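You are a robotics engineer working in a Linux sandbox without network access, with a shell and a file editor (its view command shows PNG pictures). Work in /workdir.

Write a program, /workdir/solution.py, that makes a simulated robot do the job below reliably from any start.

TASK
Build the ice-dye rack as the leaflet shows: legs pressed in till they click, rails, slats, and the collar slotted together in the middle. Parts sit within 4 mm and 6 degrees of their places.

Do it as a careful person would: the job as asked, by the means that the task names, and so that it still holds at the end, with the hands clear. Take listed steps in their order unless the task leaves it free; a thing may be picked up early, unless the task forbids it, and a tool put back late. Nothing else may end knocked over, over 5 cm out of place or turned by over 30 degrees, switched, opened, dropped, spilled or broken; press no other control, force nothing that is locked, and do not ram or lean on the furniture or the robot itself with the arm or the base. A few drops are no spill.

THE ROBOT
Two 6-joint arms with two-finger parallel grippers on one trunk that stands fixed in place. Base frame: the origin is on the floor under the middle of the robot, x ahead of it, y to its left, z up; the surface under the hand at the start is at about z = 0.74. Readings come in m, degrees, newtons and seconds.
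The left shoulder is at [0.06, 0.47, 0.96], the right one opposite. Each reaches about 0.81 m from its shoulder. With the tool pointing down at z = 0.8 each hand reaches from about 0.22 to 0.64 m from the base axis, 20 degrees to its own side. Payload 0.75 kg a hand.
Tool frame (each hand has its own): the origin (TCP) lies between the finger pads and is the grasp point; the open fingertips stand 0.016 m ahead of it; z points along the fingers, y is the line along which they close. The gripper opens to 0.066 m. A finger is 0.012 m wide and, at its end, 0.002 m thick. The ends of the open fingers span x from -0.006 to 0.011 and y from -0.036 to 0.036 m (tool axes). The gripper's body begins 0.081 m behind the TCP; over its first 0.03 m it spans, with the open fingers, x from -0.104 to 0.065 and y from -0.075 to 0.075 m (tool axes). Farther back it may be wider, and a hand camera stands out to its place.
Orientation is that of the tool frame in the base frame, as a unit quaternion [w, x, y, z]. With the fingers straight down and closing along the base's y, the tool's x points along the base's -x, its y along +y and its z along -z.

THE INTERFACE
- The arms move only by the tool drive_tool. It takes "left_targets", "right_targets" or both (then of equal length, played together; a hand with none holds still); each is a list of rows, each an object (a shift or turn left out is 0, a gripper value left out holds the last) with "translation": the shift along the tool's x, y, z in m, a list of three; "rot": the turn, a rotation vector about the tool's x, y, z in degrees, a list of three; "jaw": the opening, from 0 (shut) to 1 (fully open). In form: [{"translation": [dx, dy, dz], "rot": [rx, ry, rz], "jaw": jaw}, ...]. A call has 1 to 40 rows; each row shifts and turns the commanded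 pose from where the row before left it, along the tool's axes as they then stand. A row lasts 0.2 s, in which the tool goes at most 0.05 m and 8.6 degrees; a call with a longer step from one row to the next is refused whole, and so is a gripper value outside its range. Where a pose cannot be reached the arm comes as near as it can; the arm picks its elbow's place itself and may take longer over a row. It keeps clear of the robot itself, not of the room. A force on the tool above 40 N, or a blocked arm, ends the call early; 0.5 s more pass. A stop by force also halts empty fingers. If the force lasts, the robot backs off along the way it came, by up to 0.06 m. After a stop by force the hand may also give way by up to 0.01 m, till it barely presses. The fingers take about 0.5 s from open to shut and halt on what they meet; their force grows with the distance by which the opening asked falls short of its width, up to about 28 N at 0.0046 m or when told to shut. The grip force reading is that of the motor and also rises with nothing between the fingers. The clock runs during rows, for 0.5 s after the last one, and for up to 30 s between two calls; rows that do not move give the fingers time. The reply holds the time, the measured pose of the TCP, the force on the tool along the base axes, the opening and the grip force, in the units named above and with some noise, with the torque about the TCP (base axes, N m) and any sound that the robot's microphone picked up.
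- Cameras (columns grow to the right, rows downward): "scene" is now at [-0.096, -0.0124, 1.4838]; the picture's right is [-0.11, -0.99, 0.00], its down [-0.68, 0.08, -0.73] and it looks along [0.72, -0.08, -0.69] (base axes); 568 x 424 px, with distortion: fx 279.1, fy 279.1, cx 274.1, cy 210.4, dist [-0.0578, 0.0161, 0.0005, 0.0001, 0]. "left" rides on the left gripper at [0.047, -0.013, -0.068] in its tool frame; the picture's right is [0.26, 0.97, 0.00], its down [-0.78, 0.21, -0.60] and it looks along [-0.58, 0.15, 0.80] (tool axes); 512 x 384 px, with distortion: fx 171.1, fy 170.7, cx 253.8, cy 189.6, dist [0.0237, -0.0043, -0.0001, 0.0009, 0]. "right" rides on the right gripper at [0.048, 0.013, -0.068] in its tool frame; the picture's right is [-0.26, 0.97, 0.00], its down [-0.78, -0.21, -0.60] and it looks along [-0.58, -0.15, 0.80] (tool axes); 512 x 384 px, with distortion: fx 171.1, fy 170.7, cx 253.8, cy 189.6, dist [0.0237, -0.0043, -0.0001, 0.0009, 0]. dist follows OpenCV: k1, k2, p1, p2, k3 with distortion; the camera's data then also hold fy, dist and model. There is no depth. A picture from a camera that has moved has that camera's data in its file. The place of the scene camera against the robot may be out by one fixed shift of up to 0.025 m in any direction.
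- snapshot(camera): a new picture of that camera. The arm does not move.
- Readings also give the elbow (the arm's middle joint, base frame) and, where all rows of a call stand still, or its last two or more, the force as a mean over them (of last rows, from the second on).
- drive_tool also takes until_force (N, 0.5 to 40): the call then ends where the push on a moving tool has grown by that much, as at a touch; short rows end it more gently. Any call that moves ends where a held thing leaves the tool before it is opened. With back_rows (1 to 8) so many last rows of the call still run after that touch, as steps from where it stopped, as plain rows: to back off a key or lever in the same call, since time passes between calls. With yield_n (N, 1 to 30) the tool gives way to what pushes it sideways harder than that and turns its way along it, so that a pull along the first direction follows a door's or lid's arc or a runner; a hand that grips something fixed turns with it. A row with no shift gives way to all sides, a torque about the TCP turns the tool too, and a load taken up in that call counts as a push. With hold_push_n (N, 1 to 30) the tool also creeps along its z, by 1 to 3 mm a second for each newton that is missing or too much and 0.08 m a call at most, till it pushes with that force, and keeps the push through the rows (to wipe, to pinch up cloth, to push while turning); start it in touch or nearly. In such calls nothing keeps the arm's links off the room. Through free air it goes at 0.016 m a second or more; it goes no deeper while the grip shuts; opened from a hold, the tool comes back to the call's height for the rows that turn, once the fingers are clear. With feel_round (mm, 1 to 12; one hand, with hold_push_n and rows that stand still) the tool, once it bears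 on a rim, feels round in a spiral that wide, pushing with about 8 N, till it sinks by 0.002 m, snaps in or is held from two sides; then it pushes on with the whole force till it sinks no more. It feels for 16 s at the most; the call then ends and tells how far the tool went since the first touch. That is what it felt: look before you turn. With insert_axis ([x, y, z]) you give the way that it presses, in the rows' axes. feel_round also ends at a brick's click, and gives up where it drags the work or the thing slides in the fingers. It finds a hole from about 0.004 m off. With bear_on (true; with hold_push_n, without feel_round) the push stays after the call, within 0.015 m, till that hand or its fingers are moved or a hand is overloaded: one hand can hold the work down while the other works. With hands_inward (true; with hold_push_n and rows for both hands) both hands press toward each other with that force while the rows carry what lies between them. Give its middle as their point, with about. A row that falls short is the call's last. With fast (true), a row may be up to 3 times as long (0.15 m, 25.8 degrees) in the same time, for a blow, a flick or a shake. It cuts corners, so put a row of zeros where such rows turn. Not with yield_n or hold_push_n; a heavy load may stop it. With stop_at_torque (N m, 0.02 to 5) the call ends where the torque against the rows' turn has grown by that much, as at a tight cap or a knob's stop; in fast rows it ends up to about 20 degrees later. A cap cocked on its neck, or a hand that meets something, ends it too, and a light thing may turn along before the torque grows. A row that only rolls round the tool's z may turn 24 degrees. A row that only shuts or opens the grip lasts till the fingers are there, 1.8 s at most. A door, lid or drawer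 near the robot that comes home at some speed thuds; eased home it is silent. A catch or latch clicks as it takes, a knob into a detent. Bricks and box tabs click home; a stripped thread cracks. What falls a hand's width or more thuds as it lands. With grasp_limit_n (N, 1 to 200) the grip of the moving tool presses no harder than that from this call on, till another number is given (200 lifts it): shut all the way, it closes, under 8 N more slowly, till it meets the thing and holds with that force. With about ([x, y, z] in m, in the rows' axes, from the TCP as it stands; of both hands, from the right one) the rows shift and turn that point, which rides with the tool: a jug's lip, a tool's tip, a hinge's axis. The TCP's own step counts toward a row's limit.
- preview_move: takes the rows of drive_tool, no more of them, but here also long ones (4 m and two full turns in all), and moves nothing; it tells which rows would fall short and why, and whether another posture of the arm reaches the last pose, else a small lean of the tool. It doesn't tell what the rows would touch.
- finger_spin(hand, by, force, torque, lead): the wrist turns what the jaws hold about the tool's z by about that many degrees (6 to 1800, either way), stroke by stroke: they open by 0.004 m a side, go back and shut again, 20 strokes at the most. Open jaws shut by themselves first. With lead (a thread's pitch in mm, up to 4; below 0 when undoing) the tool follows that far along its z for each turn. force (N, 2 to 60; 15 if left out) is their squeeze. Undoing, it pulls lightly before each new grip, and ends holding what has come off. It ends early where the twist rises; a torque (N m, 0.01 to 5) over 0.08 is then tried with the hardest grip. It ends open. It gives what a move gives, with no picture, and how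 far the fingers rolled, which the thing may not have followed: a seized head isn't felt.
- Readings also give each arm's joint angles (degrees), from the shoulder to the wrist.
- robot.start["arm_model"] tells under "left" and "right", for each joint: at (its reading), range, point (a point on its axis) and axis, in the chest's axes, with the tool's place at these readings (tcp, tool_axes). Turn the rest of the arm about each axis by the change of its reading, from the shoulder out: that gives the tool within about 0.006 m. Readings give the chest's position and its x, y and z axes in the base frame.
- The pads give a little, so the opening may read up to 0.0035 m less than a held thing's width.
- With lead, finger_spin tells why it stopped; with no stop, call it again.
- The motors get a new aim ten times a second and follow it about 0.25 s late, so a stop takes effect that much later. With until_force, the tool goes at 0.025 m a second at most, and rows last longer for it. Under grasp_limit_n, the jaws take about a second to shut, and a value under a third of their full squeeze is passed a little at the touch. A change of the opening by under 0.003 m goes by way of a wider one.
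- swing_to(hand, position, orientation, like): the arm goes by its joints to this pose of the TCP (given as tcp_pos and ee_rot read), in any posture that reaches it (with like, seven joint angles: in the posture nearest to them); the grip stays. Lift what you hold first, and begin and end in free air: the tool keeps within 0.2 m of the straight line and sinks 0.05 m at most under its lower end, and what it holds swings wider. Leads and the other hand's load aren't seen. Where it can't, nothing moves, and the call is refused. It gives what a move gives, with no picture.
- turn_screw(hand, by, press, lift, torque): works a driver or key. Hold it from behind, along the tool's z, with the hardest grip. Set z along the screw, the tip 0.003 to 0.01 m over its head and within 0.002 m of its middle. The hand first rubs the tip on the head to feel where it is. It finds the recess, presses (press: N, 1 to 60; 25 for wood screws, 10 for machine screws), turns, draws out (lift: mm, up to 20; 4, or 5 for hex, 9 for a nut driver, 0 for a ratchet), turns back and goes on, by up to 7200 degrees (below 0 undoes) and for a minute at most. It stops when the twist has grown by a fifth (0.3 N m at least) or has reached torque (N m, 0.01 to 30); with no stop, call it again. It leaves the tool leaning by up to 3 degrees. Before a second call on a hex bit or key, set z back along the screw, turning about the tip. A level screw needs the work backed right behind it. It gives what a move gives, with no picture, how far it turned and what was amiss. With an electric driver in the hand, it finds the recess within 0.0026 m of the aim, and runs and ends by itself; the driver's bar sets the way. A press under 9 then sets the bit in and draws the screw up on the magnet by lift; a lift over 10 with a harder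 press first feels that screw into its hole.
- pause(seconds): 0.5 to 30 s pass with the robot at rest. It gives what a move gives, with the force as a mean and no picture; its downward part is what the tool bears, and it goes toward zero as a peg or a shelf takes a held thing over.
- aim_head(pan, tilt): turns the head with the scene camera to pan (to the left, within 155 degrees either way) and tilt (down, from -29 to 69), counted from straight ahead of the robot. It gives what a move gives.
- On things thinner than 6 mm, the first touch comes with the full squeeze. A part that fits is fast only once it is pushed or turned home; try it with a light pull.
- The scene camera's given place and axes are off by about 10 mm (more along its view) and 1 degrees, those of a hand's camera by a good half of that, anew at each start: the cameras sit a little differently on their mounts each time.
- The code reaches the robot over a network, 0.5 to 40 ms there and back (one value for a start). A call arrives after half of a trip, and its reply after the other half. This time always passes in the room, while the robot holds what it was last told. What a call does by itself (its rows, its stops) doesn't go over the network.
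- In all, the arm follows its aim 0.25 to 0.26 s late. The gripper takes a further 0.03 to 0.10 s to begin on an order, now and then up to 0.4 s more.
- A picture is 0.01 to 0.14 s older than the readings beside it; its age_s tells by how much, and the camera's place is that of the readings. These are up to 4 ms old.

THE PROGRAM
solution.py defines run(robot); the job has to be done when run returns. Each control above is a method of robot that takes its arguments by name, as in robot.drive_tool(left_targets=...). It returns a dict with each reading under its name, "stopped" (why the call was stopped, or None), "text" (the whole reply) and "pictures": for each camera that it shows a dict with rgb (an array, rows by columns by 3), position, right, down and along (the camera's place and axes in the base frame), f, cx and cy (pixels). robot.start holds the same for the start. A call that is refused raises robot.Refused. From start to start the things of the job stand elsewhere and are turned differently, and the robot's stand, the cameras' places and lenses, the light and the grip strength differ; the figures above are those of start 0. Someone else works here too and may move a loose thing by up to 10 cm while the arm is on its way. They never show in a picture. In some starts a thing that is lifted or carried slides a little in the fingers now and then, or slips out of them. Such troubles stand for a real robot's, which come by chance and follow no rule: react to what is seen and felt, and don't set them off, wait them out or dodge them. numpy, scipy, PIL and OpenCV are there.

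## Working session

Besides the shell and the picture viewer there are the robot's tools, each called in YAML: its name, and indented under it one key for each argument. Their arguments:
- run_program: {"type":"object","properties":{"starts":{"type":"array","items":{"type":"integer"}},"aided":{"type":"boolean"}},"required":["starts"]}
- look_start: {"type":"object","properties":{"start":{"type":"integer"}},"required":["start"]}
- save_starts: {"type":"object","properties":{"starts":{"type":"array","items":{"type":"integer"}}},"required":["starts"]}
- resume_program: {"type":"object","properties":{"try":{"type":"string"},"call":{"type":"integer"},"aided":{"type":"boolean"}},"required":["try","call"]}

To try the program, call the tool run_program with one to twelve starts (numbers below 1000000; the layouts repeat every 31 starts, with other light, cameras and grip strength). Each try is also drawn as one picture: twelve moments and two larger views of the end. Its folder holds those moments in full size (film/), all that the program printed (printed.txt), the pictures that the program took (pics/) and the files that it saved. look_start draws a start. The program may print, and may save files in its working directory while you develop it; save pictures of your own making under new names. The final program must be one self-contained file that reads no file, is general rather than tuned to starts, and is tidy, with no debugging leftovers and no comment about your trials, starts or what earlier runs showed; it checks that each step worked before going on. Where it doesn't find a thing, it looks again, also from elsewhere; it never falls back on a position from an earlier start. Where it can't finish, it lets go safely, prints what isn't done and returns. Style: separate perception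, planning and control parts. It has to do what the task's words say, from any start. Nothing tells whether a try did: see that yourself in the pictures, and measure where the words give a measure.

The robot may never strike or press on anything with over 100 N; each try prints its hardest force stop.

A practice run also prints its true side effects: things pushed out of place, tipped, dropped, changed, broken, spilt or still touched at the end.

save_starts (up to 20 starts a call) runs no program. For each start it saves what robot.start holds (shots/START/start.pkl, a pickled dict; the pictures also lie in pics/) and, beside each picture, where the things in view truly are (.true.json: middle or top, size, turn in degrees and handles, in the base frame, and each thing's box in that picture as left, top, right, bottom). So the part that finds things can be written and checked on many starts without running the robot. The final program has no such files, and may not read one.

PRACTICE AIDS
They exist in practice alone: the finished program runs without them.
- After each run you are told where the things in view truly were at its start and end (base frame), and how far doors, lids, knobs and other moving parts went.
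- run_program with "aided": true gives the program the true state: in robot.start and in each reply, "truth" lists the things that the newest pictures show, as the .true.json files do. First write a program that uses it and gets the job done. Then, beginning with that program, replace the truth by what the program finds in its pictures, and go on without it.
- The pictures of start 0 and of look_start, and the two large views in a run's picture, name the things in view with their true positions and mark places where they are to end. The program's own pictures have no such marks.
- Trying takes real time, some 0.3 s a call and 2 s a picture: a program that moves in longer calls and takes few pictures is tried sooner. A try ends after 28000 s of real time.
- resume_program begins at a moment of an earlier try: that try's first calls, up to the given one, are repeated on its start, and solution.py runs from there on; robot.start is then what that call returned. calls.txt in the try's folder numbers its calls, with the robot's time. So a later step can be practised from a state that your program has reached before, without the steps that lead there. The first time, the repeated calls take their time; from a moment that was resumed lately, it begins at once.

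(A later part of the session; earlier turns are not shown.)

```bash
cd /workdir; cat src/f_sight.py
```

```text
# ======================================================================================
# Perception, part 3: matching the models to a picture, and finding parts afresh
# ======================================================================================
QUARTER_X, QUARTER_Y = rot(EX * math.pi / 2), rot(EY * math.pi / 2)
RESTING = {
    'leg': [np.eye(3), QUARTER_Y, QUARTER_Y.T],
    'slat': [np.eye(3)],
    'rail': [np.eye(3), QUARTER_X, QUARTER_X.T, QUARTER_X @ QUARTER_X],
    'long wall': [np.eye(3), QUARTER_X, QUARTER_X.T, QUARTER_X @ QUARTER_X],
    'short wall': [np.eye(3), QUARTER_X, QUARTER_X.T, QUARTER_X @ QUARTER_X],
    'pan': [np.eye(3)],
    'board': [np.eye(3)]}
PASS_MARK = {'green': 0.6, 'blue': 0.62, 'orange': 0.62, 'white': 0.55, 'dark': 0.58, 'plain': 0.5, 'grey': 0.4}
FIND_MARK = {'green': (0.7, 0.5), 'blue': (0.7, 0.5), 'orange': (0.68, 0.5), 'white': (0.88, 0.88), 'dark': (0.7, 0.65),
             'plain': (0.58, 0.4), 'grey': (0.45, 0.3)}


class Match:
    """A shape fitted to a picture's edges, starting from the pose T with covariance S."""

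    def __init__(self, view, shape, T, S, blockers=(), covered=True):
        self.view, self.shape, self.covered = view, shape, covered
        self.blockers = view.in_front(shape, T, blockers)
        self.pose, self.score, self.good, self.passable = T, 0.0, False, False
        edges = self._edges(T)
        self.seen, self.size = edges.rim.sum() / max(edges.possible, 1), edges.weight.clip(0, 1)[edges.rim].sum()
        if self.size < 12:
            return
        root, total = square_root(S), np.zeros(6)
        motion = image_motion(view.picture, view.camera, apply(view.inward @ T, edges.local), T[:3, 3])
        blur = math.sqrt(np.mean((np.einsum('ni,nij->nj', edges.normal, motion) @ root) ** 2) * 6)
        if blur > 1.6:
            total = best_overlay([edges], [motion], root, view.rng)
            edges = None
        for reach in (4, 3, 2, 2):
            self.pose = nudged(T, total)
            edges = edges or self._edges(self.pose)
            if edges.count < 10:
                return
            step, moved = self._refine(edges, reach if blur > 0.8 else 2, root, total)
            total, self.edges, edges = total + step, edges, None
            if moved < 0.35:
                break
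        self.pose = nudged(T, total)
        self.surprise = norm(np.linalg.lstsq(root, total, rcond=1e-4)[0])
        self.good = self.score > PASS_MARK[shape.colour] and self.balance > 0.3
        self.passable = self.good or (self.score > 0.75 * PASS_MARK[shape.colour] and self.balance > 0.2 and self.surprise < 3.5)

    def _edges(self, T):
        return Edges(self.view.picture, self.shape, self.view.inward @ T, self.blockers,
                     self.view.cover if self.covered else None)

    def _refine(self, edges, reach, root, total):
        """Robust least squares for a nudge and a swelling of the outline; returns the nudge and its size in pixels."""
        offsets, quality = edges.search(reach)
        arms = edges.local @ self.pose[:3, :3].T
        pull = edges.gradient(apply(self.view.inward @ self.pose, edges.local)) @ self.view.camera[:3, :3].T
        J = np.c_[pull, cross(arms, pull), edges.rim]
        prior = np.zeros((7, 7))
        prior[:6, :6], prior[6, 6] = root @ root.T, 0.2 ** 2
        start, step = np.r_[total, 0], np.zeros(7)
        trust = edges.weight * quality / 0.5 ** 2 / max(1.0, edges.weight.sum() / 150)
        for width in (reach * 0.8, reach * 0.5, 0.8, 0.6):
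            weight = trust / (1 + ((offsets - J @ step) / width) ** 2) ** 2
            information = J.T @ (J * weight[:, None])
            step = np.linalg.solve(np.eye(7) + prior @ information, prior @ (J.T @ (weight * offsets)) - start)
        rest = offsets - J @ step
        gradient = J.T @ (weight * rest) + information[:, 6] * step[6]
        share = information[:6, 6] / (information[6, 6] + 1 / prior[6, 6])
        self.information = information[:6, :6] - np.outer(share, information[6, :6])
        self.pull = gradient[:6] - share * gradient[6]
        hits = (np.abs(rest) < 0.9) * ramp(quality, 0.1, 0.35)
        worth = edges.weight.clip(0, 1) * np.where(edges.rim, 1, 0.3)
        self.score = float(hits @ worth / (worth.sum() + 3))
        ways = edges.normal[edges.rim] * np.sqrt(worth[edges.rim])[:, None]
        met, every = ways.T @ (ways * hits[edges.rim, None]) + 2 * np.eye(2), ways.T @ ways + 2 * np.eye(2)
        self.balance = float(np.linalg.eigvals(np.linalg.solve(every, met)).real.min())
        return step[:6], float(np.abs(J[:, :6] @ step[:6]).max())


class View:
    """One picture, taken by the camera called name, at work on the belief."""

    def __init__(self, belief, name, data):
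        self.belief, self.name, self.picture = belief, name, Picture(data)
        self.rng = np.random.default_rng(int(self.picture.rgb[::40, ::40].sum()))
        self.matches = {}
        self._aim()
        if name in HANDS:
            belief.age(name)
            self._fit_fingers()
        self._mask_robot()

    def _located(self):
        return self.belief.camera(self.name, self.picture.given)

    def _aim(self):
        self.camera = self._located()[0]
        self.inward = inv(self.camera)

    def _expect(self, thing):
        T, J = self.belief.relative(self.belief.locate(thing), self._located())
        return T, J @ self.belief.P @ J.T

    def _fuse(self, thing, T, information, pull, floor):
        """Takes in a measured pose of thing; floor is the covariance that no picture gets below."""
        turn = both(self.camera[:3, :3]).T
        soften = np.linalg.inv(np.eye(6) + information @ floor)

        def predict():
            camera = self._located()
            placed, J = self.belief.relative(self.belief.locate(thing), camera)
            return inv(camera[0]) @ placed, both(camera[0][:3, :3]).T @ J

        self.belief.fuse(predict, self.inward @ T, turn @ soften @ information @ turn.T, turn @ soften @ pull)
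        self._aim()

    def _accept(self, thing, match):
        reach = norm(match.pose[:3, 3] - self.camera[:3, 3])
        floor = spread(2.0, 0.3) if match.shape.colour == 'grey' else spread(0.12 + 0.8 * reach, 0.1)
        self._fuse(thing, match.pose, match.information, match.pull, floor)

    def _fit_fingers(self):
        """The open fingers' outline tells how the camera sits on the hand."""
        self._aim()
        T, S = self._expect(self.name)
        if self.belief.gap[self.name] > 0.025 and np.trace(S[:3, :3]) > (0.25 * MM) ** 2:
            for _ in range(3):
                match = Match(self, make_fingers(round(self.belief.gap[self.name] / MM, 1)), T, S, covered=False)
                if match.good and match.score > 0.7:
                    return self._accept(self.name, match)

    def _mask_robot(self):
        """cover masks what the robot may hide; busy adds the other hand's fingers, which hide things only behind them."""
        belief, picture = self.belief, self.picture
        cover, busy = np.zeros((2, picture.height, picture.width), np.uint8)
        cube = np.array(list(itertools.product((-1, 1), repeat=3)))
        self.hands = []
        for hand in HANDS:
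            tool, gap = belief.pose(hand), round(belief.gap[hand] / MM)
            if hand == self.name:
                for hull in make_fingers(gap).hulls:
                    picture.paint(cover, apply(self.inward @ tool, hull))
                continue
            self.hands.append((make_gripper(gap), tool))
            blur = min(0.02, 1.5 * math.sqrt(np.trace(self._expect(hand)[1][:3, :3]) / 3))
            for hull in make_gripper(gap).hulls:
                picture.paint(busy, apply(self.inward, (apply(tool, hull)[:, None] + cube * blur).reshape(-1, 3)))
            joints = belief.arms[hand].chain(belief.q[hand] + belief.error(hand)[Arm.OFFSETS])[2]
            for a, b in ((joints[1] - EZ * 0.12, joints[1]), joints[1:3], joints[2:4]):
                picture.paint(cover, apply(self.inward, np.vstack([a + cube * (0.035 + blur), b + cube * (0.035 + blur)])))
        self.cover = cv2.dilate(cover, np.ones((7, 7), np.uint8)) > 0
        self.busy = self.cover | (busy > 0)

    def in_front(self, shape, T, others):
        """Those of the others, in the camera's frame, that may hide a part of the shape at T."""
        eye, near = self.camera[:3, 3], []
        reach = norm(T[:3, 3] - eye)
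        for other, placed in others:
            along = np.clip((placed[:3, 3] - eye) @ (T[:3, 3] - eye) / reach ** 2, 0, 1)
            if norm(eye + along * (T[:3, 3] - eye) - placed[:3, 3]) < other.radius + shape.radius:
                near.append((other, self.inward @ placed))
        return near

    def _blockers(self, part):
        belief = self.belief
        return self.hands + [(p.shape, belief.pose(p)) for p in belief.parts
                             if p is not part and p is not belief.board and not p.lost]

    def _near(self, part):
        point = apply(self.inward, self.belief.pose(part)[:3, 3])
        return self.name == 'scene' or (norm(point) < 0.32 + part.shape.radius and point[2] > -part.shape.radius)

    def align(self):
        """While a hand's camera is still far off, lays all known parts onto the picture together."""
        belief = self.belief
        parts = [p for p in belief.parts[1:] if not p.lost and p.parent not in HANDS and self._near(p)]
        for _ in range(2):
            T, S = self._expect(belief.pan)
            sets = [(Edges(self.picture, p.shape, self.inward @ belief.pose(p), cover=self.busy), belief.pose(p)) for p in parts]
            sets = [(edges, placed) for edges, placed in sets if edges.rim.sum() > 12]
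            if not sets:
                return
            motions = [image_motion(self.picture, self.camera, apply(self.inward @ placed, edges.local), T[:3, 3])
                       for edges, placed in sets]
            if np.median((np.concatenate(motions) @ square_root(S)).std(2)) * math.sqrt(6) < 4:
                return
            found = nudged(T, best_overlay([edges for edges, _ in sets], motions, square_root(S), self.rng, 5000))
            self._fuse(belief.pan, found, np.linalg.inv(0.12 * S + spread(1, 0.3)), np.zeros(6), np.zeros((6, 6)))

    def track(self, parts):
        """Refits known parts. One that should show but doesn't is looked for close by, and else counts as lost."""
        belief = self.belief
        for part in parts:
            in_own_shade = part.parent == self.name and part.kind == 'slat'
            if not part.sightings or in_own_shade or not self._near(part):
                continue
            T, S = self._expect(part)
            match = Match(self, part.shape, T, S, self._blockers(part))
            if match.size < 12:
                continue
            fixed = part is belief.board
            if not fixed and (not match.good or match.surprise > 5.5):
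                moved = belief.wander(part)
                wider = Match(self, part.shape, T, S + moved, self._blockers(part))
                if wider.good and wider.score > match.score + 0.12 * match.passable:
                    belief.loosen(part, moved)
                    match = wider
            self.matches[part] = match
            loose = part.parent is None and part.seat is None and len(RESTING[part.kind]) > 1
            if loose and self.name != 'scene' and match.seen > 0.6 and match.score < 0.82:
                other = self._other_posture(part, match)
                if other:
                    self._adopt(part, other)
                    continue
            close = self.name != 'scene' and norm(T[:3, 3] - self.camera[:3, 3]) < 0.2 + part.shape.radius
            if match.good or (match.passable and close and not part.lost):
                self._accept(part, match)
                part.lost = False
                part.sightings += int(match.seen > 0.4)
            elif match.seen > 0.45 and belief.can_vanish(part) and (close or match.score < 0.3):
                part.lost = True
        belief.drop_doubles()

    def detect(self, kind):
        """Looks for the lost parts of a kind anywhere in the picture."""
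        belief, tried = self.belief, []
        while any(part.lost for part in belief.of_kind(kind)):
            best, (evidence, free) = None, self._evidence(kind)
            for centre, yaw in self._seeds(kind, evidence, free, tried):
                tried.append(centre)
                matches = [self._try(kind, T) for T in self._postures(kind, centre, yaw)]
                best = max((m for m in matches if self._credible(m, evidence * free) and self._on_table(kind, m.pose[:3, 3])),
                           key=lambda m: m.rank, default=None)
                if best:
                    break
            if best is None:
                return
            lost = [part for part in belief.of_kind(kind) if part.lost]
            self._adopt(min(lost, key=lambda p: 0.15 if p.local is None else norm(belief.pose(p)[:3, 3] - best.pose[:3, 3])), best)

    def _adopt(self, part, match):
        """Starts a part afresh from a find; only its resting height and level count as known beforehand."""
        if part is self.belief.pan and part.local is not None and match.pose[:3, 0] @ part.local[:3, 0] < 0:
            match.start, match.pose = (T @ flat_pose(0, 0, 0, math.pi) for T in (match.start, match.pose))
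        upright_leg = part.kind == 'leg' and match.start[2, 2] > 0.9
        self.belief.put(part, match.start, match.doubt + spread(np.array([150, 150, 0]), EZ * 20 * (not upright_leg)))
        self._accept(part, match)
        part.lost, part.sightings, part.seat, self.matches[part] = False, 1, None, match

    def _other_posture(self, part, tracked):
        """A fresh fit of the part, resting on any side, if that is clearly better than the tracked fit."""
        T = self.belief.pose(part)
        long_axis = T[:3, 0] if part.kind != 'leg' else T[:3, 2] if abs(T[2, 2]) < 0.7 else T[:3, 3] - self.camera[:3, 3]
        postures = self._postures(part.kind, T[:3, 3], math.atan2(long_axis[1], long_axis[0]))
        matches = [self._try(part.kind, other, part) for other in postures]
        best = max((m for m in matches if m.good and m.seen > 0.6), key=lambda m: m.rank, default=None)
        if best and best.score > FIND_MARK[part.shape.colour][0] and best.rank > self._rank(tracked) + 0.04:
            return best

    def _rank(self, match):
        """A fit's score, with favour for upright postures where the picture is coarse or shows the part edge-on."""
        eye = inv(match.pose)[:3, :] @ self.camera[:, 3]
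        coarse, edge_on = norm(eye) / self.picture.focal[0] / MM, ramp(abs(unit(eye)[1]), 0.35, 0.15)
        favour = (0.02 + 0.04 * coarse) * (match.pose[2, 2] > 0.9) - (0.03 + 0.25 * edge_on) * (match.pose[2, 2] < -0.9)
        return match.score + favour + 0.1 * math.log(min(match.size + 1, 60))

    def _try(self, kind, T, part=None):
        heading = rot(EZ * yaw_of(T))
        if kind in ('board', 'pan'):
            doubt = spread(np.array([10, 10, 0.3]), np.array([0.03, 0.03, 2.5]))
        elif kind == 'leg' and T[2, 2] > 0.9:
            doubt = spread(np.array([7, 7, 5]), np.array([0.7, 0.7, 0.1]))
        elif kind == 'leg':
            doubt = spread(np.array([4, 7, 8]), np.array([12, 5, 0.1]), T[:3, :3])
        else:
            doubt = spread(np.array([10, 7, 5]), np.array([4, 2.5, 4]), heading)
        J = lever(T[:3, 3] - self.camera[:3, 3]) @ self._located()[1]
        match = Match(self, SHAPES[kind], T, doubt + J @ self.belief.P @ J.T, self._blockers(part))
        match.start, match.doubt, match.rank = T, doubt, self._rank(match)
        return match

    def _credible(self, match, evidence):
        """Whether a new find is clear, has the right colour inside, and leaves room for what is known already."""
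        score, balance = FIND_MARK[match.shape.colour]
        if not match.good or match.seen < 0.6 or match.score < score or match.balance < balance:
            return False
        edges = match.edges
        inside = sample(evidence, (edges.uv - 1.4 * edges.normal)[edges.rim])
        return (match.shape.colour == 'plain' or inside.mean() > 0.55) and not any(
            coincide(p.shape, match.pose, self.belief.pose(p)) for p in self.belief.parts if not p.lost and p.shape is match.shape)

    def _on_table(self, kind, points):
        """Whether points lie where a part of that kind can be: on the table, and not behind the leaflet."""
        if self.belief.board.lost:
            return np.ones(np.shape(points)[:-1], bool)
        x, y, _ = np.moveaxis(apply(inv(self.belief.pose(self.belief.board)), points), -1, 0)
        if kind == 'pan':
            return (np.abs(x) < 0.12) & (np.abs(y) < 0.3)
        return (x > -0.196) & (x < np.where(np.abs(y) < 0.21, 0.205, 0.3)) & (y > -0.58) & (y < 0.53)

    def _postures(self, kind, centre, yaw):
        """The ways in which a part may rest where the line of sight through centre meets its support."""
        eye, belief = self.camera[:3, 3], self.belief
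        supports = [BOARD_TOP if kind in ('board', 'pan') else BOARD_TOP - 2 * MM]
        for part in belief.parts:
            if part.seat is not None and not part.lost and part.kind in ('rail', 'slat', 'long wall'):
                top = belief.pose(part)[2, 3] + part.shape.half[2]
                spot = eye + (centre - eye) * (top + 0.01 - eye[2]) / (centre[2] - eye[2])
                if norm(spot[:2] - belief.pose(belief.pan)[:2, 3]) < 0.15 and min(abs(top - z) for z in supports) > 0.01:
                    supports.append(top)
        for support, R in itertools.product(supports, RESTING[kind]):
            height = support + np.abs(R[2]) @ SHAPES[kind].half * (kind != 'board')
            yield pose(eye + (centre - eye) * (height - eye[2]) / (centre[2] - eye[2]), rot(EZ * yaw) @ R)

    def _board_level(self):
        """The board's brightness, or that of the whole picture if little of the board shows."""
        picture, board = self.picture, self.belief.board
        mask = np.zeros(self.busy.shape, np.uint8)
        if not board.lost:
            picture.paint(mask, apply(self.inward @ self.belief.pose(board), board.shape.hulls[0]))
        levels = picture.level[(mask > 0) & (picture.neutral > 0.5) & ~self.busy]
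        return np.median(levels if len(levels) > 1000 else picture.level[~self.cover])

    def _evidence(self, kind):
        """For each pixel, how much it looks like a part of that kind, and whether it is still unaccounted for."""
        picture, belief, colour = self.picture, self.belief, SHAPES[kind].colour
        taken = self.busy.astype(np.uint8)
        size = 2 * round(picture.focal[0] * 0.016 / max(0.06, self.camera[2, 3] - BOARD_TOP)) + 3
        if colour in picture.maps:
            evidence = picture.maps[colour]
        elif colour == 'plain':
            evidence = ramp(picture.level - self._board_level(), 0.02, 0.2) * picture.neutral
        elif colour == 'dark':
            hat = cv2.morphologyEx(picture.level, cv2.MORPH_BLACKHAT, np.ones((size, size), np.uint8))
            evidence = ramp(hat, 0.25, 0.6) * ramp(self._board_level() - picture.level, 0.45, 0.8)
            evidence *= 1 - np.maximum(picture.maps['blue'], picture.maps['green'])
        else:
            hat = cv2.morphologyEx(picture.level, cv2.MORPH_TOPHAT, np.ones((size, size), np.uint8))
            ground = cv2.medianBlur((picture.level * 45).clip(0, 255).astype(np.uint8), min(4 * size + 1, 99)) / 45
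            evidence = ramp(np.minimum(hat, picture.level - ground), 0.04, 0.18) * picture.neutral
        for part in belief.parts:
            if not part.lost and (part.kind == kind or (part.kind, kind) == ('pan', 'slat')):
                for hull in part.shape.hulls[:-1] if part is belief.pan else part.shape.hulls:
                    picture.paint(taken, apply(self.inward @ belief.pose(part), hull))
        return evidence.astype(np.float32), cv2.dilate(taken, np.ones((3, 3), np.uint8)) == 0

    def _seeds(self, kind, evidence, free, tried):
        """Places and headings at which a view from above shows a bar of the part's size, best first."""
        large = kind in ('board', 'pan')
        cell, level = (0.005 if large else 0.003), (BOARD_TOP if kind == 'board' else BOARD_TOP + 0.013)
        xs, ys = np.arange(0.15, 0.85, cell), np.arange(-0.75, 0.75, cell)
        grid = np.stack(np.broadcast_arrays(xs[None], ys[:, None], level), -1)
        points = apply(self.inward, grid)
        uv = self.picture.project(points)
        valid = self.picture.inside(uv) & (points[..., 2] > 0.03) & (sample(free.astype(np.float32), uv) > 0.5)
        if self.name != 'scene':
            valid &= np.linalg.norm(points, axis=2) < (0.6 if large else 0.42)
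        top, valid = sample(evidence, uv) * valid, valid.astype(np.float32)
        best, heading = np.zeros(top.shape, np.float32), np.zeros(top.shape)
        for yaw in np.arange(-12, 13, 3) * DEG if kind == 'board' else np.arange(0, 180, 15 if kind == 'leg' else 5) * DEG:
            kernels = bar_kernels(kind, round(yaw, 4), cell)
            inner, outer = (cv2.filter2D(top, -1, k, borderType=cv2.BORDER_CONSTANT) for k in kernels)
            if large:
                shown = [cv2.filter2D(valid, -1, k, borderType=cv2.BORDER_CONSTANT) for k in kernels]
                response = (inner / (shown[0] + 1e-3) - outer / (shown[1] + 1e-3)) * shown[0] * (np.minimum(*shown) > 0.4)
            else:
                step = np.round(np.array([math.sin(yaw), math.cos(yaw)]) * 2 * SHAPES[kind].half.max() / cell).astype(int)
                runs_on = np.maximum(np.roll(inner, step, (0, 1)), np.roll(inner, -step, (0, 1)))
                response = inner - 0.7 * outer - 0.4 * runs_on * (kind == 'leg')
            heading[response > best] = yaw
            best = np.maximum(best, response)
        best *= self._on_table(kind, grid)
        for centre in tried:
            best[np.linalg.norm(grid - centre, axis=2) < 0.012] = 0
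        for _ in range(9):
            index = np.unravel_index(best.argmax(), best.shape)
            if best[index] < (0.03 if large else 0.16):
                return
            yield grid[index], heading[index]
            offset = (grid - grid[index]) @ rot(EZ * heading[index])
            best[(np.abs(offset[..., 0]) < 0.6 * SHAPES[kind].half.max()) & (np.abs(offset[..., 1]) < 0.016)] = 0


@functools.lru_cache(maxsize=None)
def bar_kernels(kind, yaw, cell):
    """Averaging kernels for the inside of a part seen from above and for a band around it."""
    length, width, band = {'board': (170, 410, 20), 'pan': (135, 100, 15), 'leg': (26, 8, 10), 'slat': (90, 6, 10)}.get(
        kind, (SHAPES[kind].half[0] / MM, 12, 0))
    steps = np.arange(-1.0, 1.001, 1 / math.ceil(math.hypot(length + 20, width + 20) * MM / cell))
    x, y = np.meshgrid(*[steps * (len(steps) // 2) * cell / MM] * 2)
    along, across = np.abs(x * math.cos(yaw) + y * math.sin(yaw)), np.abs(y * math.cos(yaw) - x * math.sin(yaw))
    outside = np.maximum(along - length, across - width)
    inner = ramp(outside, 1.5, -1.5) * (outside > -max(20, 2 * band))
    outer = (outside > 3) & (along < length + max(band, 12) + 3) & (across < width + band + 3 * (band > 0))
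    return [(k / k.sum()).astype(np.float32) for k in (inner, outer)]


class Eyes:
    """Takes pictures and works them into the belief."""

    def __init__(self, robot, belief):
        self.robot, self.belief = robot, belief

    def shoot(self, camera):
        return self.robot.snapshot(camera=camera)['pictures'][camera]

    def study(self, camera, data, parts, search=()):
        view = View(self.belief, camera, data)
        if camera in HANDS:
            view.align()
        view.track(parts)
        for kind in search:
            view.detect(kind)
        return view

    def sweep(self, camera, search=()):
        """Refits all that is known, and looks for parts of the kinds named."""
        return self.study(camera, self.shoot(camera), self.belief.parts, search)

    def look(self, hand, *first):
        """A close look: the parts named, then the pan and the nearest others."""
        belief, here = self.belief, self.belief.pose(hand)[:3, 3]
        others = [p for p in belief.things() if not p.lost and p not in first and p is not belief.pan]
        others.sort(key=lambda p: p.shape.clearance(apply(inv(belief.pose(p)), [here]))[0])
        return self.study(hand, self.shoot(hand), list(first) + [belief.pan] * (belief.pan not in first) + others[:5])
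```

```bash
cd /workdir; cat src/g_plan.py
```

```text
# ======================================================================================
# Planning, part 1: where the parts belong, and the ways to hold them
# ======================================================================================
class Seat:
    """A place T for a part, in the frame of base: the pan, or None for the room.

    The part is free above the height entry and guided below the height guided; step counts as on the leaflet.
    """
    PLAY = {'leg': (0.25, 0.25, 0.3, 0.4, 0.4, 90), 'rail': (0.5, 0.5, 0.3, 1.0, 0.2, 0.3), 'slat': (90, 0.4, 0.3, 1.0, 0.3, 0.3),
            'long wall': (90, 90, 0.4, 1.0, 0.3, 90), 'short wall': (90, 90, 0.5, 1.5, 0.5, 90)}

    def __init__(self, kind, T, base=None, step=0, entry=0.0, guided=0.0):
        self.kind, self.T, self.base, self.step, self.entry, self.guided = kind, T, base, step, entry, guided

    def grip(self):
        """How closely the seat fixes its part, as an information matrix in the frame of base."""
        play = np.array(self.PLAY[self.kind])
        return np.linalg.inv(spread(play[:3], play[3:], self.T[:3, :3]))


def leaflet_seats(pan):
    steps = [('leg', itertools.product((-105, 105), (-68, 68)), 29.5, 0, 13.4, 9),
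             ('rail', [(0, -68), (0, 68)], 60.7, 0, 12.3, 8),
             ('slat', [(36 * k, 0) for k in range(-2, 3)], 69.7, 90, 8, 4),
             ('long wall', [(0, -46), (0, 46)], 95.7, 0, 0, 0),
             ('short wall', [(-66, 0), (66, 0)], 95.7, 90, 40, 15)]
    return [Seat(kind, flat_pose(x * MM, y * MM, z * MM, yaw * DEG), pan, step, entry * MM, guided * MM)
            for step, (kind, places, z, yaw, entry, guided) in enumerate(steps, 2) for x, y in places]


@functools.lru_cache(maxsize=None)
def symmetries(kind):
    """The turns that leave a part looking the same."""
    return np.array([flat_pose(0, 0, 0, a * DEG) for a in range(0, 360, 15 if kind == 'leg' else 180)])


class Grasp:
    """The tool's pose T in a part's frame, the direction it comes from, and the width between the fingers in mm.

    Fingers that close from a start askew to T turn the part square to themselves. Each of the slacks
    is an opening beyond the width, with its price.
    """

    def __init__(self, T, approach, width, cost=0.0, slacks=((22, 0.0), (11, 0.3)), start=None):
        self.T, self.approach, self.width, self.cost, self.slacks = T, approach, width, cost, slacks
        self.start = T if start is None else start

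    def askew(self, angle):
        """The same grasp, begun with the tool rolled about the part's length."""
        pivot = apply(self.T, (0.002, 0, 0.008))
        start = pose(pivot, rot(EX * angle)) @ pose(-pivot) @ self.T
        return Grasp(self.T, self.approach, self.width, self.cost + 0.8 + 2 * abs(angle), self.slacks, start)


def grasp_family(approach, closing, width, depth, sites, cost=0.0, **options):
    """Grasps through each site at several leans, with the fingertips' lowest corner depth mm beyond the site."""
    upright = np.array([cross(closing, approach), closing, approach]).T
    for site, lean in itertools.product(sites, np.arange(-45, 46, 15) * DEG):
        R = upright @ rot(EY * lean)
        advance = (depth - 8 * abs(math.sin(lean))) / math.cos(lean)
        origin = np.array(site) + R @ (-2, 0, advance - 16)
        off_centre = norm(np.array(site) - approach * (site @ approach)) / 70
        yield Grasp(pose(origin * MM, R), approach, width, cost + 0.6 * (lean / (45 * DEG)) ** 2 + 0.7 * off_centre ** 2, **options)


@functools.lru_cache(maxsize=None)
def grasps_for(kind):
    """Every grasp that can set a kind of part down, for each side that it may rest on."""
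    def along(places, z=0.0):
        return [np.array([x, 0, z]) for x in sorted({sign * x for x in places for sign in (1, -1)})]

    families = {
        'leg': [(-EZ, EY, 18, 13, [EZ * 8]), (EX, EY, 18, 6.5, [EZ * z for z in (-24, -12, 0, 12)])],
        'slat': [(-EZ, EY, 12, 4, along((0, 20, 40, 52)))],
        'rail': [(-EZ, EY, 18, 4, along((0, 18, 36, 54, 72), -4)), (EZ, EY, 18, 6, along((18, 54))),
                 (EY, EZ, 22, 6, along((18, 54)))],
        'long wall': [(-EZ, EY, 10, 10, along((0, 20, 40), 8)), (EZ, EY, 10, 10, along((0, 45), -8)),
                      (EY, EZ, 40, 3, along((0, 22, 44)))],
        'short wall': [(-EZ, EY, 10, 8, along((0, 15, 30, 58), 10)), (EZ, EY, 10, 10, along((0, 25), -8)),
                       (EY, EZ, 40, 3, along((0, 24)))],
        'pan': [(-EZ, EY, 2.4, 6, [np.array([x, 98.6, 4]) for x in (-60, -30, 0, 30, 60)]),
                (-EZ, EX, 2.4, 6, [np.array([133.5, y, 4]) for y in (-30, 0, 30)])]}
    return [grasp for family in families[kind] for grasp in grasp_family(*family)]


@functools.lru_cache(maxsize=None)
def picks_for(kind):
    """Adds the grasps for parts that lie across the line of reach and far out: askew, or by a wall's end tooth."""
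    grasps = list(grasps_for(kind))
    if kind not in ('leg', 'pan'):
        grasps += [grasp.askew(angle * DEG) for grasp in grasps_for(kind) for angle in (-30, -15, 15, 30)
                   if grasp.approach[2] and grasp.T[:3, 2] @ grasp.approach > 0.8]
    if kind in ('long wall', 'short wall'):
        width, middle, z = (18.35, 80.8, 10) if kind == 'long wall' else (16.35, 59.8, -10)
        teeth = grasp_family(EY, EX, width, 3.5, [np.array([x, 0, z]) for x in (-middle, middle)], 1.0, slacks=((7, 0.0),))
        grasps += [grasp for grasp in teeth if distance(make_fingers(width + 7), grasp.T, SHAPES[kind], np.eye(4)) > MM]
    return grasps


# ======================================================================================
# Planning, part 2: reach, clearance, and the choice of hands and grasps
# ======================================================================================
HOVER = 45 * MM
HANDOVER_COST, RELAY_COST, DRAG_COST = 2.0, 2.0, 1.5


class Way:
    """One way for a hand to hold a part at a pose: the grasp, the symmetry it is turned by, the room around it."""

    def __init__(self, hand, grasp, symmetry, cost, opening=0.0):
        self.hand, self.grasp, self.symmetry, self.cost, self.opening = hand, grasp, symmetry, cost, opening

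    def tool(self, T):
        return T @ self.symmetry @ self.grasp.T

    def backed_off(self, T, gap):
        """The open hand, gap short of the grasp."""
        return T @ self.symmetry @ self.grasp.start @ pose(-gap * self.grasp.approach @ self.grasp.T[:3, :3])


class Spot:
    """All ways for one hand to hold a part that rests at T. Clearance is worked out only when asked for.

    To pick the part the hand comes straight down; to place it, it also has to reach lift higher.
    """

    def __init__(self, planner, hand, part, T, grasps, lift=None):
        self.planner, self.hand, self.part, self.T, self.grasps = planner, hand, part, T, grasps
        self.turns = symmetries(part.kind)
        frames = T @ self.turns
        held = frames[None] @ np.array([g.T for g in grasps])[:, None]
        self.tools = tools = frames[None] @ np.array([g.start for g in grasps])[:, None] if lift is None else held
        raised = tools + pose(EZ * (lift or 0.01)) - np.eye(4)
        down = np.array([g.approach for g in grasps]) @ frames[:, 2, :3].T < -0.85 if lift is None else tools[..., 2, 2] < -0.58
        self.costs = np.maximum(planner.strain(hand, tools), planner.strain(hand, raised))
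        self.costs[~down | (np.abs(held[..., 2, 1]) > (0.14 if part.kind == 'leg' else 0.5))] = np.inf
        self.bounds, self.known = self.costs.min(1), {}

    def best(self, index):
        """The cheapest clear way with that grasp, or None."""
        if index not in self.known:
            best, grasp = None, self.grasps[index]
            for turn in np.argsort(self.costs[index]):
                cost = self.costs[index, turn]
                if not cost < (best.cost if best else np.inf):
                    break
                for extra, price in grasp.slacks:
                    room = self.planner.room(self.tools[index, turn], min(66, grasp.width + extra), self.part)
                    total = cost + price + 1.5 * ramp(room, 8 * MM, 1.5 * MM)
                    if room > 1.5 * MM and total < (best.cost if best else np.inf):
                        best = Way(self.hand, grasp, self.turns[turn], total, min(66, grasp.width + extra))
                    if room > 8 * MM:
                        break
            self.known[index] = best
        return self.known[index]


class Held:
    """Stands in for a Spot once the part is in the hand: there is just the one grasp."""

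    def __init__(self, hand, grasp):
        self.hand, self.grasps, self.bounds = hand, [grasp], np.zeros(1)

    def best(self, index):
        return Way(self.hand, self.grasps[index], np.eye(4), 0.0)


class Plan:
    """Pick by one way and place by another; with a handover, the part meets the taker at the pose meeting."""

    def __init__(self, cost, part=None, seat=None, pick=None, place=None, taker=None, meeting=None):
        self.cost, self.part, self.seat = cost, part, seat
        self.pick, self.place, self.taker, self.meeting = pick, place, taker, meeting


NO_PLAN = Plan(np.inf)


def cheapest(plans):
    return min(plans, key=lambda plan: plan.cost, default=NO_PLAN)


class Planner:
    SPINE = np.array([[0.002, 0, 0.008, 1], [0, 0, -0.03, 1], [0, 0, -0.105, 1], [0, 0, -0.2, 1]])
    GIRTH = np.array([0.008, 0.026, 0.07, 0.045])

    def __init__(self, belief):
        self.belief = belief
        self.mishaps = collections.Counter()

    def strain(self, hand, tools):
        """How awkward tool poses are for an arm; infinite where it can't take them."""
        arm = self.belief.arms[hand]
        q = arm.rough_reading(tools, self.belief.error(hand))
        outward = np.sin(q[..., 1] + arm.UPPER_LEAN) * np.sin(q[..., 0]) * arm.links[0] * np.sign(arm.shoulder[1])
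        cost = (ramp(q[..., 2], 62 * DEG, 31 * DEG) ** 2 + ramp(q[..., 4], 35 * DEG, 18 * DEG)
                + 0.3 * (q[..., 3] / math.pi) ** 2 + 0.3 * (q[..., 5] / math.pi) ** 4
                + (hand == 'left') * 3 * ramp(outward, -0.02, 0.02))
        inside = ((q > arm.limits[:, 0] + 6 * DEG) & (q < arm.limits[:, 1] - 6 * DEG)).all(-1)
        return np.where(inside & (q[..., 2] > 31 * DEG) & (q[..., 4] > 18 * DEG), cost, np.inf)

    def gap_to_things(self, shape, T, without, beyond):
        """The gap between a shape and everything on the table; the table and the board count a little farther."""
        belief = self.belief
        lowest = float((shape.wire @ T[2, :3]).min() + T[2, 3])
        gap = min(beyond, lowest - TABLE + 6 * MM)
        bodies = [(part.shape, belief.pose(part), 0) for part in belief.things() if part not in without]
        if not belief.board.lost:
            board = belief.pose(belief.board)
            bodies += [(belief.board.shape, board, 6 * MM), (FITTINGS, board, 3 * MM), (LEAFLET, board, -10 * MM)]
        for other, placed, grace in bodies:
            if lowest - (other.corners @ placed[2, :3]).max() - placed[2, 3] < beyond:
                gap = min(gap, distance(shape, T, other, placed, beyond - min(grace, 0)) + grace)
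        return gap

    def room(self, tool, opening, part):
        return self.gap_to_things(make_gripper(round(opening)), tool, [part], 9 * MM)

    def goal(self, seat):
        """Where a part has to go. A short wall goes where the long walls' slots really are."""
        T = self.belief.pose(seat.base) @ seat.T
        walls = [self.belief.pose(wall) for wall in self.belief.of_kind('long wall') if wall.seat]
        if seat.kind == 'short wall' and seat.base and len(walls) == 2:
            slots = [min((apply(inv(T) @ wall, EX * x) for x in (-0.066, 0.066)), key=norm) for wall in walls]
            a, b = sorted(slots, key=lambda slot: slot[0])
            return T @ flat_pose(*(a + b)[:2] / 2, 0, math.atan2(b[1] - a[1], b[0] - a[0]))
        return T

    def off_seat(self, part, seat):
        """The distance and the angle between a part and its seat."""
        own = inv(self.belief.pose(seat.base) @ seat.T) @ self.belief.pose(part)
        if part.kind == 'leg':
            return norm(own[:3, 3]), angle_between(own[:3, 2], EZ)
        sides = [pose(R=rot(EX * k * math.pi / 2)) for k in range(4 if part.kind == 'slat' else 1)]
        return norm(own[:3, 3]), min(norm(rotvec((own @ side @ turn)[:3, :3])) for side in sides for turn in symmetries(part.kind))

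    def over_pan(self, part):
        centre = apply(inv(self.belief.pose(self.belief.pan)), self.belief.pose(part)[:3, 3])
        return (np.abs(centre[:2]) < self.belief.pan.shape.half[:2]).all()

    def spots(self, part, T=None):
        return [Spot(self, hand, part, self.belief.pose(part) if T is None else T, picks_for(part.kind)) for hand in HANDS]

    def choose(self, parts, seat):
        """The cheapest plan that brings one of the parts to the seat, or nearer to it."""
        sources, best = {part: self.spots(part) for part in parts}, NO_PLAN
        for method, worth_trying in ((self.direct, 0), (self.transfer, HANDOVER_COST), (self.relay, RELAY_COST + 2)):
            for part in parts:
                if best.cost > worth_trying:
                    plan = copy.copy(method(part, sources[part], seat))
                    plan.cost += part.sightings < 2
                    best = cheapest([best, plan])
        return best

    def direct(self, part, sources, seat):
        """The cheapest plan in which one hand takes the part from one of the sources to the seat."""
        best = NO_PLAN
        for source in sources:
            target = Spot(self, source.hand, part, self.goal(seat), source.grasps, seat.entry + 0.008)
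            prices = np.array([g.cost + self.mishaps[part, g] for g in source.grasps])
            bounds = source.bounds + target.bounds + prices
            for index in np.argsort(bounds):
                if not bounds[index] < best.cost:
                    break
                place = target.best(index)
                pick = place and source.best(index)
                if pick and pick.cost + place.cost + prices[index] < best.cost:
                    best = Plan(pick.cost + place.cost + prices[index], part, seat, pick, place)
        return best

    def transfer(self, part, sources, seat):
        """As direct, or by way of the other hand."""
        best = self.direct(part, sources, seat)
        for source in sources:
            if best.cost > HANDOVER_COST:
                target = Spot(self, OTHER[source.hand], part, self.goal(seat), grasps_for(part.kind), seat.entry + 0.008)
                best = self._by_handover(part, source, target, seat, best)
        return best

    def relay(self, part, sources, seat):
        """A plan that stands the part where a new grasp takes it on to the seat; its cost is that of both moves."""
        best = NO_PLAN
        middle = np.array([0.38, self.goal(seat)[1, 3] / 2])
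        for price, place in itertools.islice(self.free_places(part, np.eye(3), middle), 14):
            if RELAY_COST + price > best.cost:
                break
            first = self.direct(part, sources, place)
            if RELAY_COST + price + first.cost < best.cost:
                first.cost += RELAY_COST + price + self.direct(part, self.spots(part, place.T), seat).cost
                best = cheapest([best, first])
        return best

    def aside(self, part, sources, near, keep_out=()):
        """A plan that sets the part down on the board close to near, upright if that can be."""
        keep_out = [apply(self.belief.pose(self.belief.pan), self.belief.pan.shape.corners), *keep_out]
        for R in RESTING[part.kind]:
            best = NO_PLAN
            for price, place in itertools.islice(self.free_places(part, R, near, keep_out), 25):
                if price > best.cost:
                    break
                plan = self.direct(part, sources, place)
                if price + plan.cost < best.cost:
                    best = Plan(price + plan.cost, part, place, plan.pick, plan.place)
            if best.pick:
                return best
        return NO_PLAN

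    def free_places(self, part, R, near, keep_out=()):
        """Prices and seats, cheapest first, at which the part, turned by R, rests on the board or in the pan."""
        belief, cell, origin = self.belief, 0.004, np.array([0.1, -0.8])
        board, pan = belief.pose(belief.board), belief.pose(belief.pan)

        def cover(outlines):
            mask = np.zeros((400, 200), np.uint8)
            for points in outlines:
                cv2.fillConvexPoly(mask, cv2.convexHull(np.round((points[:, :2] - origin) / cell).astype(np.int32)), 1)
            return mask

        def depth(mask, points):
            return sample(cv2.distanceTransform(mask, cv2.DIST_L2, 3), (points - origin) / cell) * cell

        outlines = [apply(board, hull) for hull in FITTINGS.hulls + LEAFLET.hulls] + [apply(pan, hull) for hull in belief.pan.shape.hulls[:-1]]
        outlines += [apply(belief.pose(p), p.shape.corners) for p in belief.things() if p not in (part, belief.pan)]
        length, width, height = np.abs(R) @ part.shape.half
        x, y, yaw = (a.ravel() for a in np.meshgrid(np.arange(0.25, 0.72, 0.012), np.arange(-0.56, 0.5, 0.012),
                                                    np.arange(0, 180, 15 if length > width else 180) * DEG))
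        centres = np.c_[x, y]
        spines = centres[:, None] + np.c_[np.cos(yaw), np.sin(yaw)][:, None] * np.linspace(-1, 1, 9)[:, None] * (length - width)
        clear = depth(1 - cover(outlines + list(keep_out)), spines).min(1) - width
        borne = depth(cover([apply(board, belief.board.shape.corners)]), spines[:, 1:-1]).min(1) > width + 0.006
        prices = 1.5 * ramp(clear, 0.035, 0.012) + 2 * np.linalg.norm(centres - near, axis=1)
        prices[~borne | (clear < 0.012)] = np.inf
        while np.isfinite(prices.min()):
            i = prices.argmin()
            in_pan = (np.abs(apply(inv(pan), (x[i], y[i], pan[2, 3]))) < belief.pan.shape.half).all()
            floor = pan[2, 3] + PAN_FLOOR if in_pan else pan[2, 3] - belief.pan.shape.half[2]
            yield prices[i], Seat(part.kind, flat_pose(x[i], y[i], floor + height, yaw[i]) @ pose(R=R))
            prices[(np.linalg.norm(centres - centres[i], axis=1) < 0.04) & (np.abs(wrap(2 * (yaw - yaw[i]))) < 70 * DEG)] = np.inf

    def in_the_way(self, T):
        """The loose parts that the pan would sweep up on its way to T."""
        belief = self.belief
        stations = [blend(belief.pose(belief.pan), T, share) for share in (0.25, 0.5, 0.75, 1)]
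        return [part for part in belief.loose()
                if min(distance(part.shape, belief.pose(part), belief.pan.shape, at) for at in stations) < 8 * MM]

    def pan_place(self, seats):
        """Where on the board the pan should stand so that the arms reach its open seats with ease."""
        belief, pan = self.belief, self.belief.pan
        now, board = belief.pose(pan), belief.pose(belief.board)
        supply = {kind: 'left' if sum(belief.pose(p)[1, 3] for p in belief.loose(kind)) > 0 else 'right' for kind in COUNTS}

        def effort(T, seat):
            part, grasps = belief.of_kind(seat.kind)[0], grasps_for(seat.kind)[:7 if seat.kind == 'leg' else None]
            prices = np.array([grasp.cost for grasp in grasps])
            return min(8, *((Spot(self, hand, part, T @ seat.T, grasps, seat.entry + 0.008).bounds + prices).min()
                            + 1.2 * (hand != supply[seat.kind]) for hand in HANDS))

        best = sum(effort(now, seat) for seat in seats), now
        for shift in itertools.product(np.arange(-0.18, 0.1, 0.02), np.arange(-0.12, 0.13, 0.015), [0]):
            T = shifted(now, shift)
            on_board = (np.abs(apply(inv(board) @ T, pan.shape.corners)[:, :2]) < belief.board.shape.half[:2] + 0.008).all()
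            if on_board and T[0, 3] < 0.52 and all(distance(pan.shape, blend(now, T, share), FITTINGS, board) > least
                                                  for share, least in ((1, 6 * MM), (0.5, 0))):
                cost = DRAG_COST + 8 * norm(shift) + len(self.in_the_way(T)) * 0.7 + sum(effort(T, seat) for seat in seats)
                best = min(best, (cost, T), key=lambda item: item[0])
        return best[1]

    def _by_handover(self, part, source, target, seat, best):
        givers, takers = np.flatnonzero(np.isfinite(source.bounds)), np.flatnonzero(np.isfinite(target.bounds))
        if not len(givers) or not len(takers):
            return best
        turns = symmetries(part.kind)
        a = (np.array([source.grasps[i].T for i in givers]) @ self.SPINE.T)[:, :3]
        b = (turns[None] @ np.array([target.grasps[i].T for i in takers])[:, None] @ self.SPINE.T)[..., :3, :]
        apart = np.linalg.norm(a[:, None, None, :, :, None] - b[None, :, :, :, None, :], axis=3)
        apart = (apart - self.GIRTH[:, None] - self.GIRTH).min((-1, -2))
        prices = [np.array([spot.bounds[i] + spot.grasps[i].cost + self.mishaps[part, spot.grasps[i]] for i in rows])
                  for spot, rows in ((source, givers), (target, takers))]
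        bounds = HANDOVER_COST + prices[0][:, None, None] + prices[1][None, :, None] + 1.5 * ramp(apart, 0.04, 0.0)
        bounds[apart < -0.006] = np.inf
        checks = 0
        for flat in np.argsort(bounds, axis=None):
            i, j, k = np.unravel_index(flat, bounds.shape)
            if not bounds[i, j, k] < best.cost or checks > 250:
                break
            pick = source.best(givers[i])
            place = pick and target.best(takers[j])
            if not place:
                continue
            cost = bounds[i, j, k] + pick.cost - source.bounds[givers[i]] + place.cost - target.bounds[takers[j]]
            taker = Way(target.hand, place.grasp, turns[k], 0.0, place.grasp.width + 20)
            if cost < best.cost:
                checks += 1
                price, meeting = self._meeting(part, pick, taker)
                if cost + price < best.cost:
                    best = Plan(cost + price, part, seat, pick, place, taker, meeting)
        return best

    def _meeting(self, part, giver, taker):
        """The price and the pose of the best place in the air at which both hands can hold the part."""
        held, coming = giver.grasp.T, taker.tool(np.eye(4))
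        side = unit(held[:3, 2] - coming[:3, 2]) * (-1 if giver.hand == 'left' else 1)
        common = held[:3, 2] + coming[:3, 2]
        common = unit(common if norm(common) > 0.05 else cross(side, held[:3, 1] + 0.01))
        if norm(cross(side, common)) < 0.9:
            return np.inf, None
        frame = np.array([cross(side, -common), side, -common])
        poses = np.array([pose((x, 0, 0.97), rot(EY * -pitch * DEG) @ frame) for x in (0.34, 0.4) for pitch in (0, 25, 50, 75)])
        backed = taker.backed_off(np.eye(4), HOVER)
        costs = self.strain(giver.hand, poses @ held) + np.maximum(*(self.strain(taker.hand, poses @ T) for T in (coming, backed)))
        if not np.isfinite(costs.min()):
            return np.inf, None
        shapes = make_gripper(round(giver.grasp.width + 20)), make_gripper(round(taker.opening))
        leaving = shifted(held, -HOVER / 2 * giver.grasp.approach)
        gap = min(distance(shapes[0], A, shapes[1], B, 0.03)
                  for A, B in ((held, coming), (held, blend(coming, backed, 0.5)), (leaving, coming)))
        return (np.inf if gap < 7 * MM else costs.min() + 1.5 * ramp(gap, 0.025, 0.007)), poses[costs.argmin()]

    def viewpoints(self, point, reach):
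        """Hands and tool poses whose camera looks at a point from reach away: the easiest, then unlike ones."""
        options = []
        for hand, turn, pitch in itertools.product(HANDS, (0, -60, 60), (-15, 0, 15, 30)):
            arm = self.belief.arms[hand]
            heading = math.atan2(*(point - arm.shoulder)[1::-1]) + turn * DEG
            R = rot(EZ * heading) @ rot(EY * -pitch * DEG) @ TOOL_DOWN
            camera = pose(R=R) @ arm.mount
            T = pose(point - camera[:3, 2] * reach - camera[:3, 3], R)
            options.append([float(self.strain(hand, T)) + (pitch + 15) / 40 + abs(turn) / 300, hand, T, heading])
        while True:
            best = min(options, key=lambda option: option[0])
            if not np.isfinite(best[0]):
                return
            if self.gap_to_things(make_gripper(66), best[2], [], 0.03) > 0.025:
                yield best[1], best[2]
                for option in options:
                    option[0] += 1.5 * ramp(abs(wrap(option[3] - best[3])), 70 * DEG, 0)
            best[0] = np.inf

    def route(self, hand, q_goal):
        """Joint readings that lead a hand and its load to q_goal, raised on the way as far as needed."""
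        belief = self.belief
        arm, q_now, error = belief.arms[hand], belief.q[hand], belief.error(hand)
        bodies = [(make_gripper(2 * round(belief.gap[hand] / MM / 2)), np.eye(4))]
        bodies += [(part.shape, part.local) for part in belief.parts if part.parent == hand and not part.lost]
        other = make_gripper(66), belief.pose(OTHER[hand])
        count = int(np.clip(np.abs(q_goal - q_now).max() / (6 * DEG), 3, 16))
        best = np.inf, None
        for lift in np.array([0, 3, 6, 10, 14, 19, 25]) * DEG:
            corners = [arm.raised(q_now, lift), arm.raised(q_goal, lift)]
            cost = lift / DEG * 0.01
            for q in np.linspace(*corners, count + 1)[1:-1]:
                tool = arm.true_pose(q, error)[0]
                gap = min(min(self.gap_to_things(shape, tool @ T, [], 0.03), distance(shape, tool @ T, *other, 0.03))
                          for shape, T in bodies)
                cost += ramp(gap, 0.028, -0.01) ** 2 * 5
                if cost > best[0]:
                    break
            best = min(best, (cost, corners * int(lift > 0) + [q_goal]), key=lambda item: item[0])
            if best[0] < lift / DEG * 0.01 + 0.03:
                break
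        return best[1]
```

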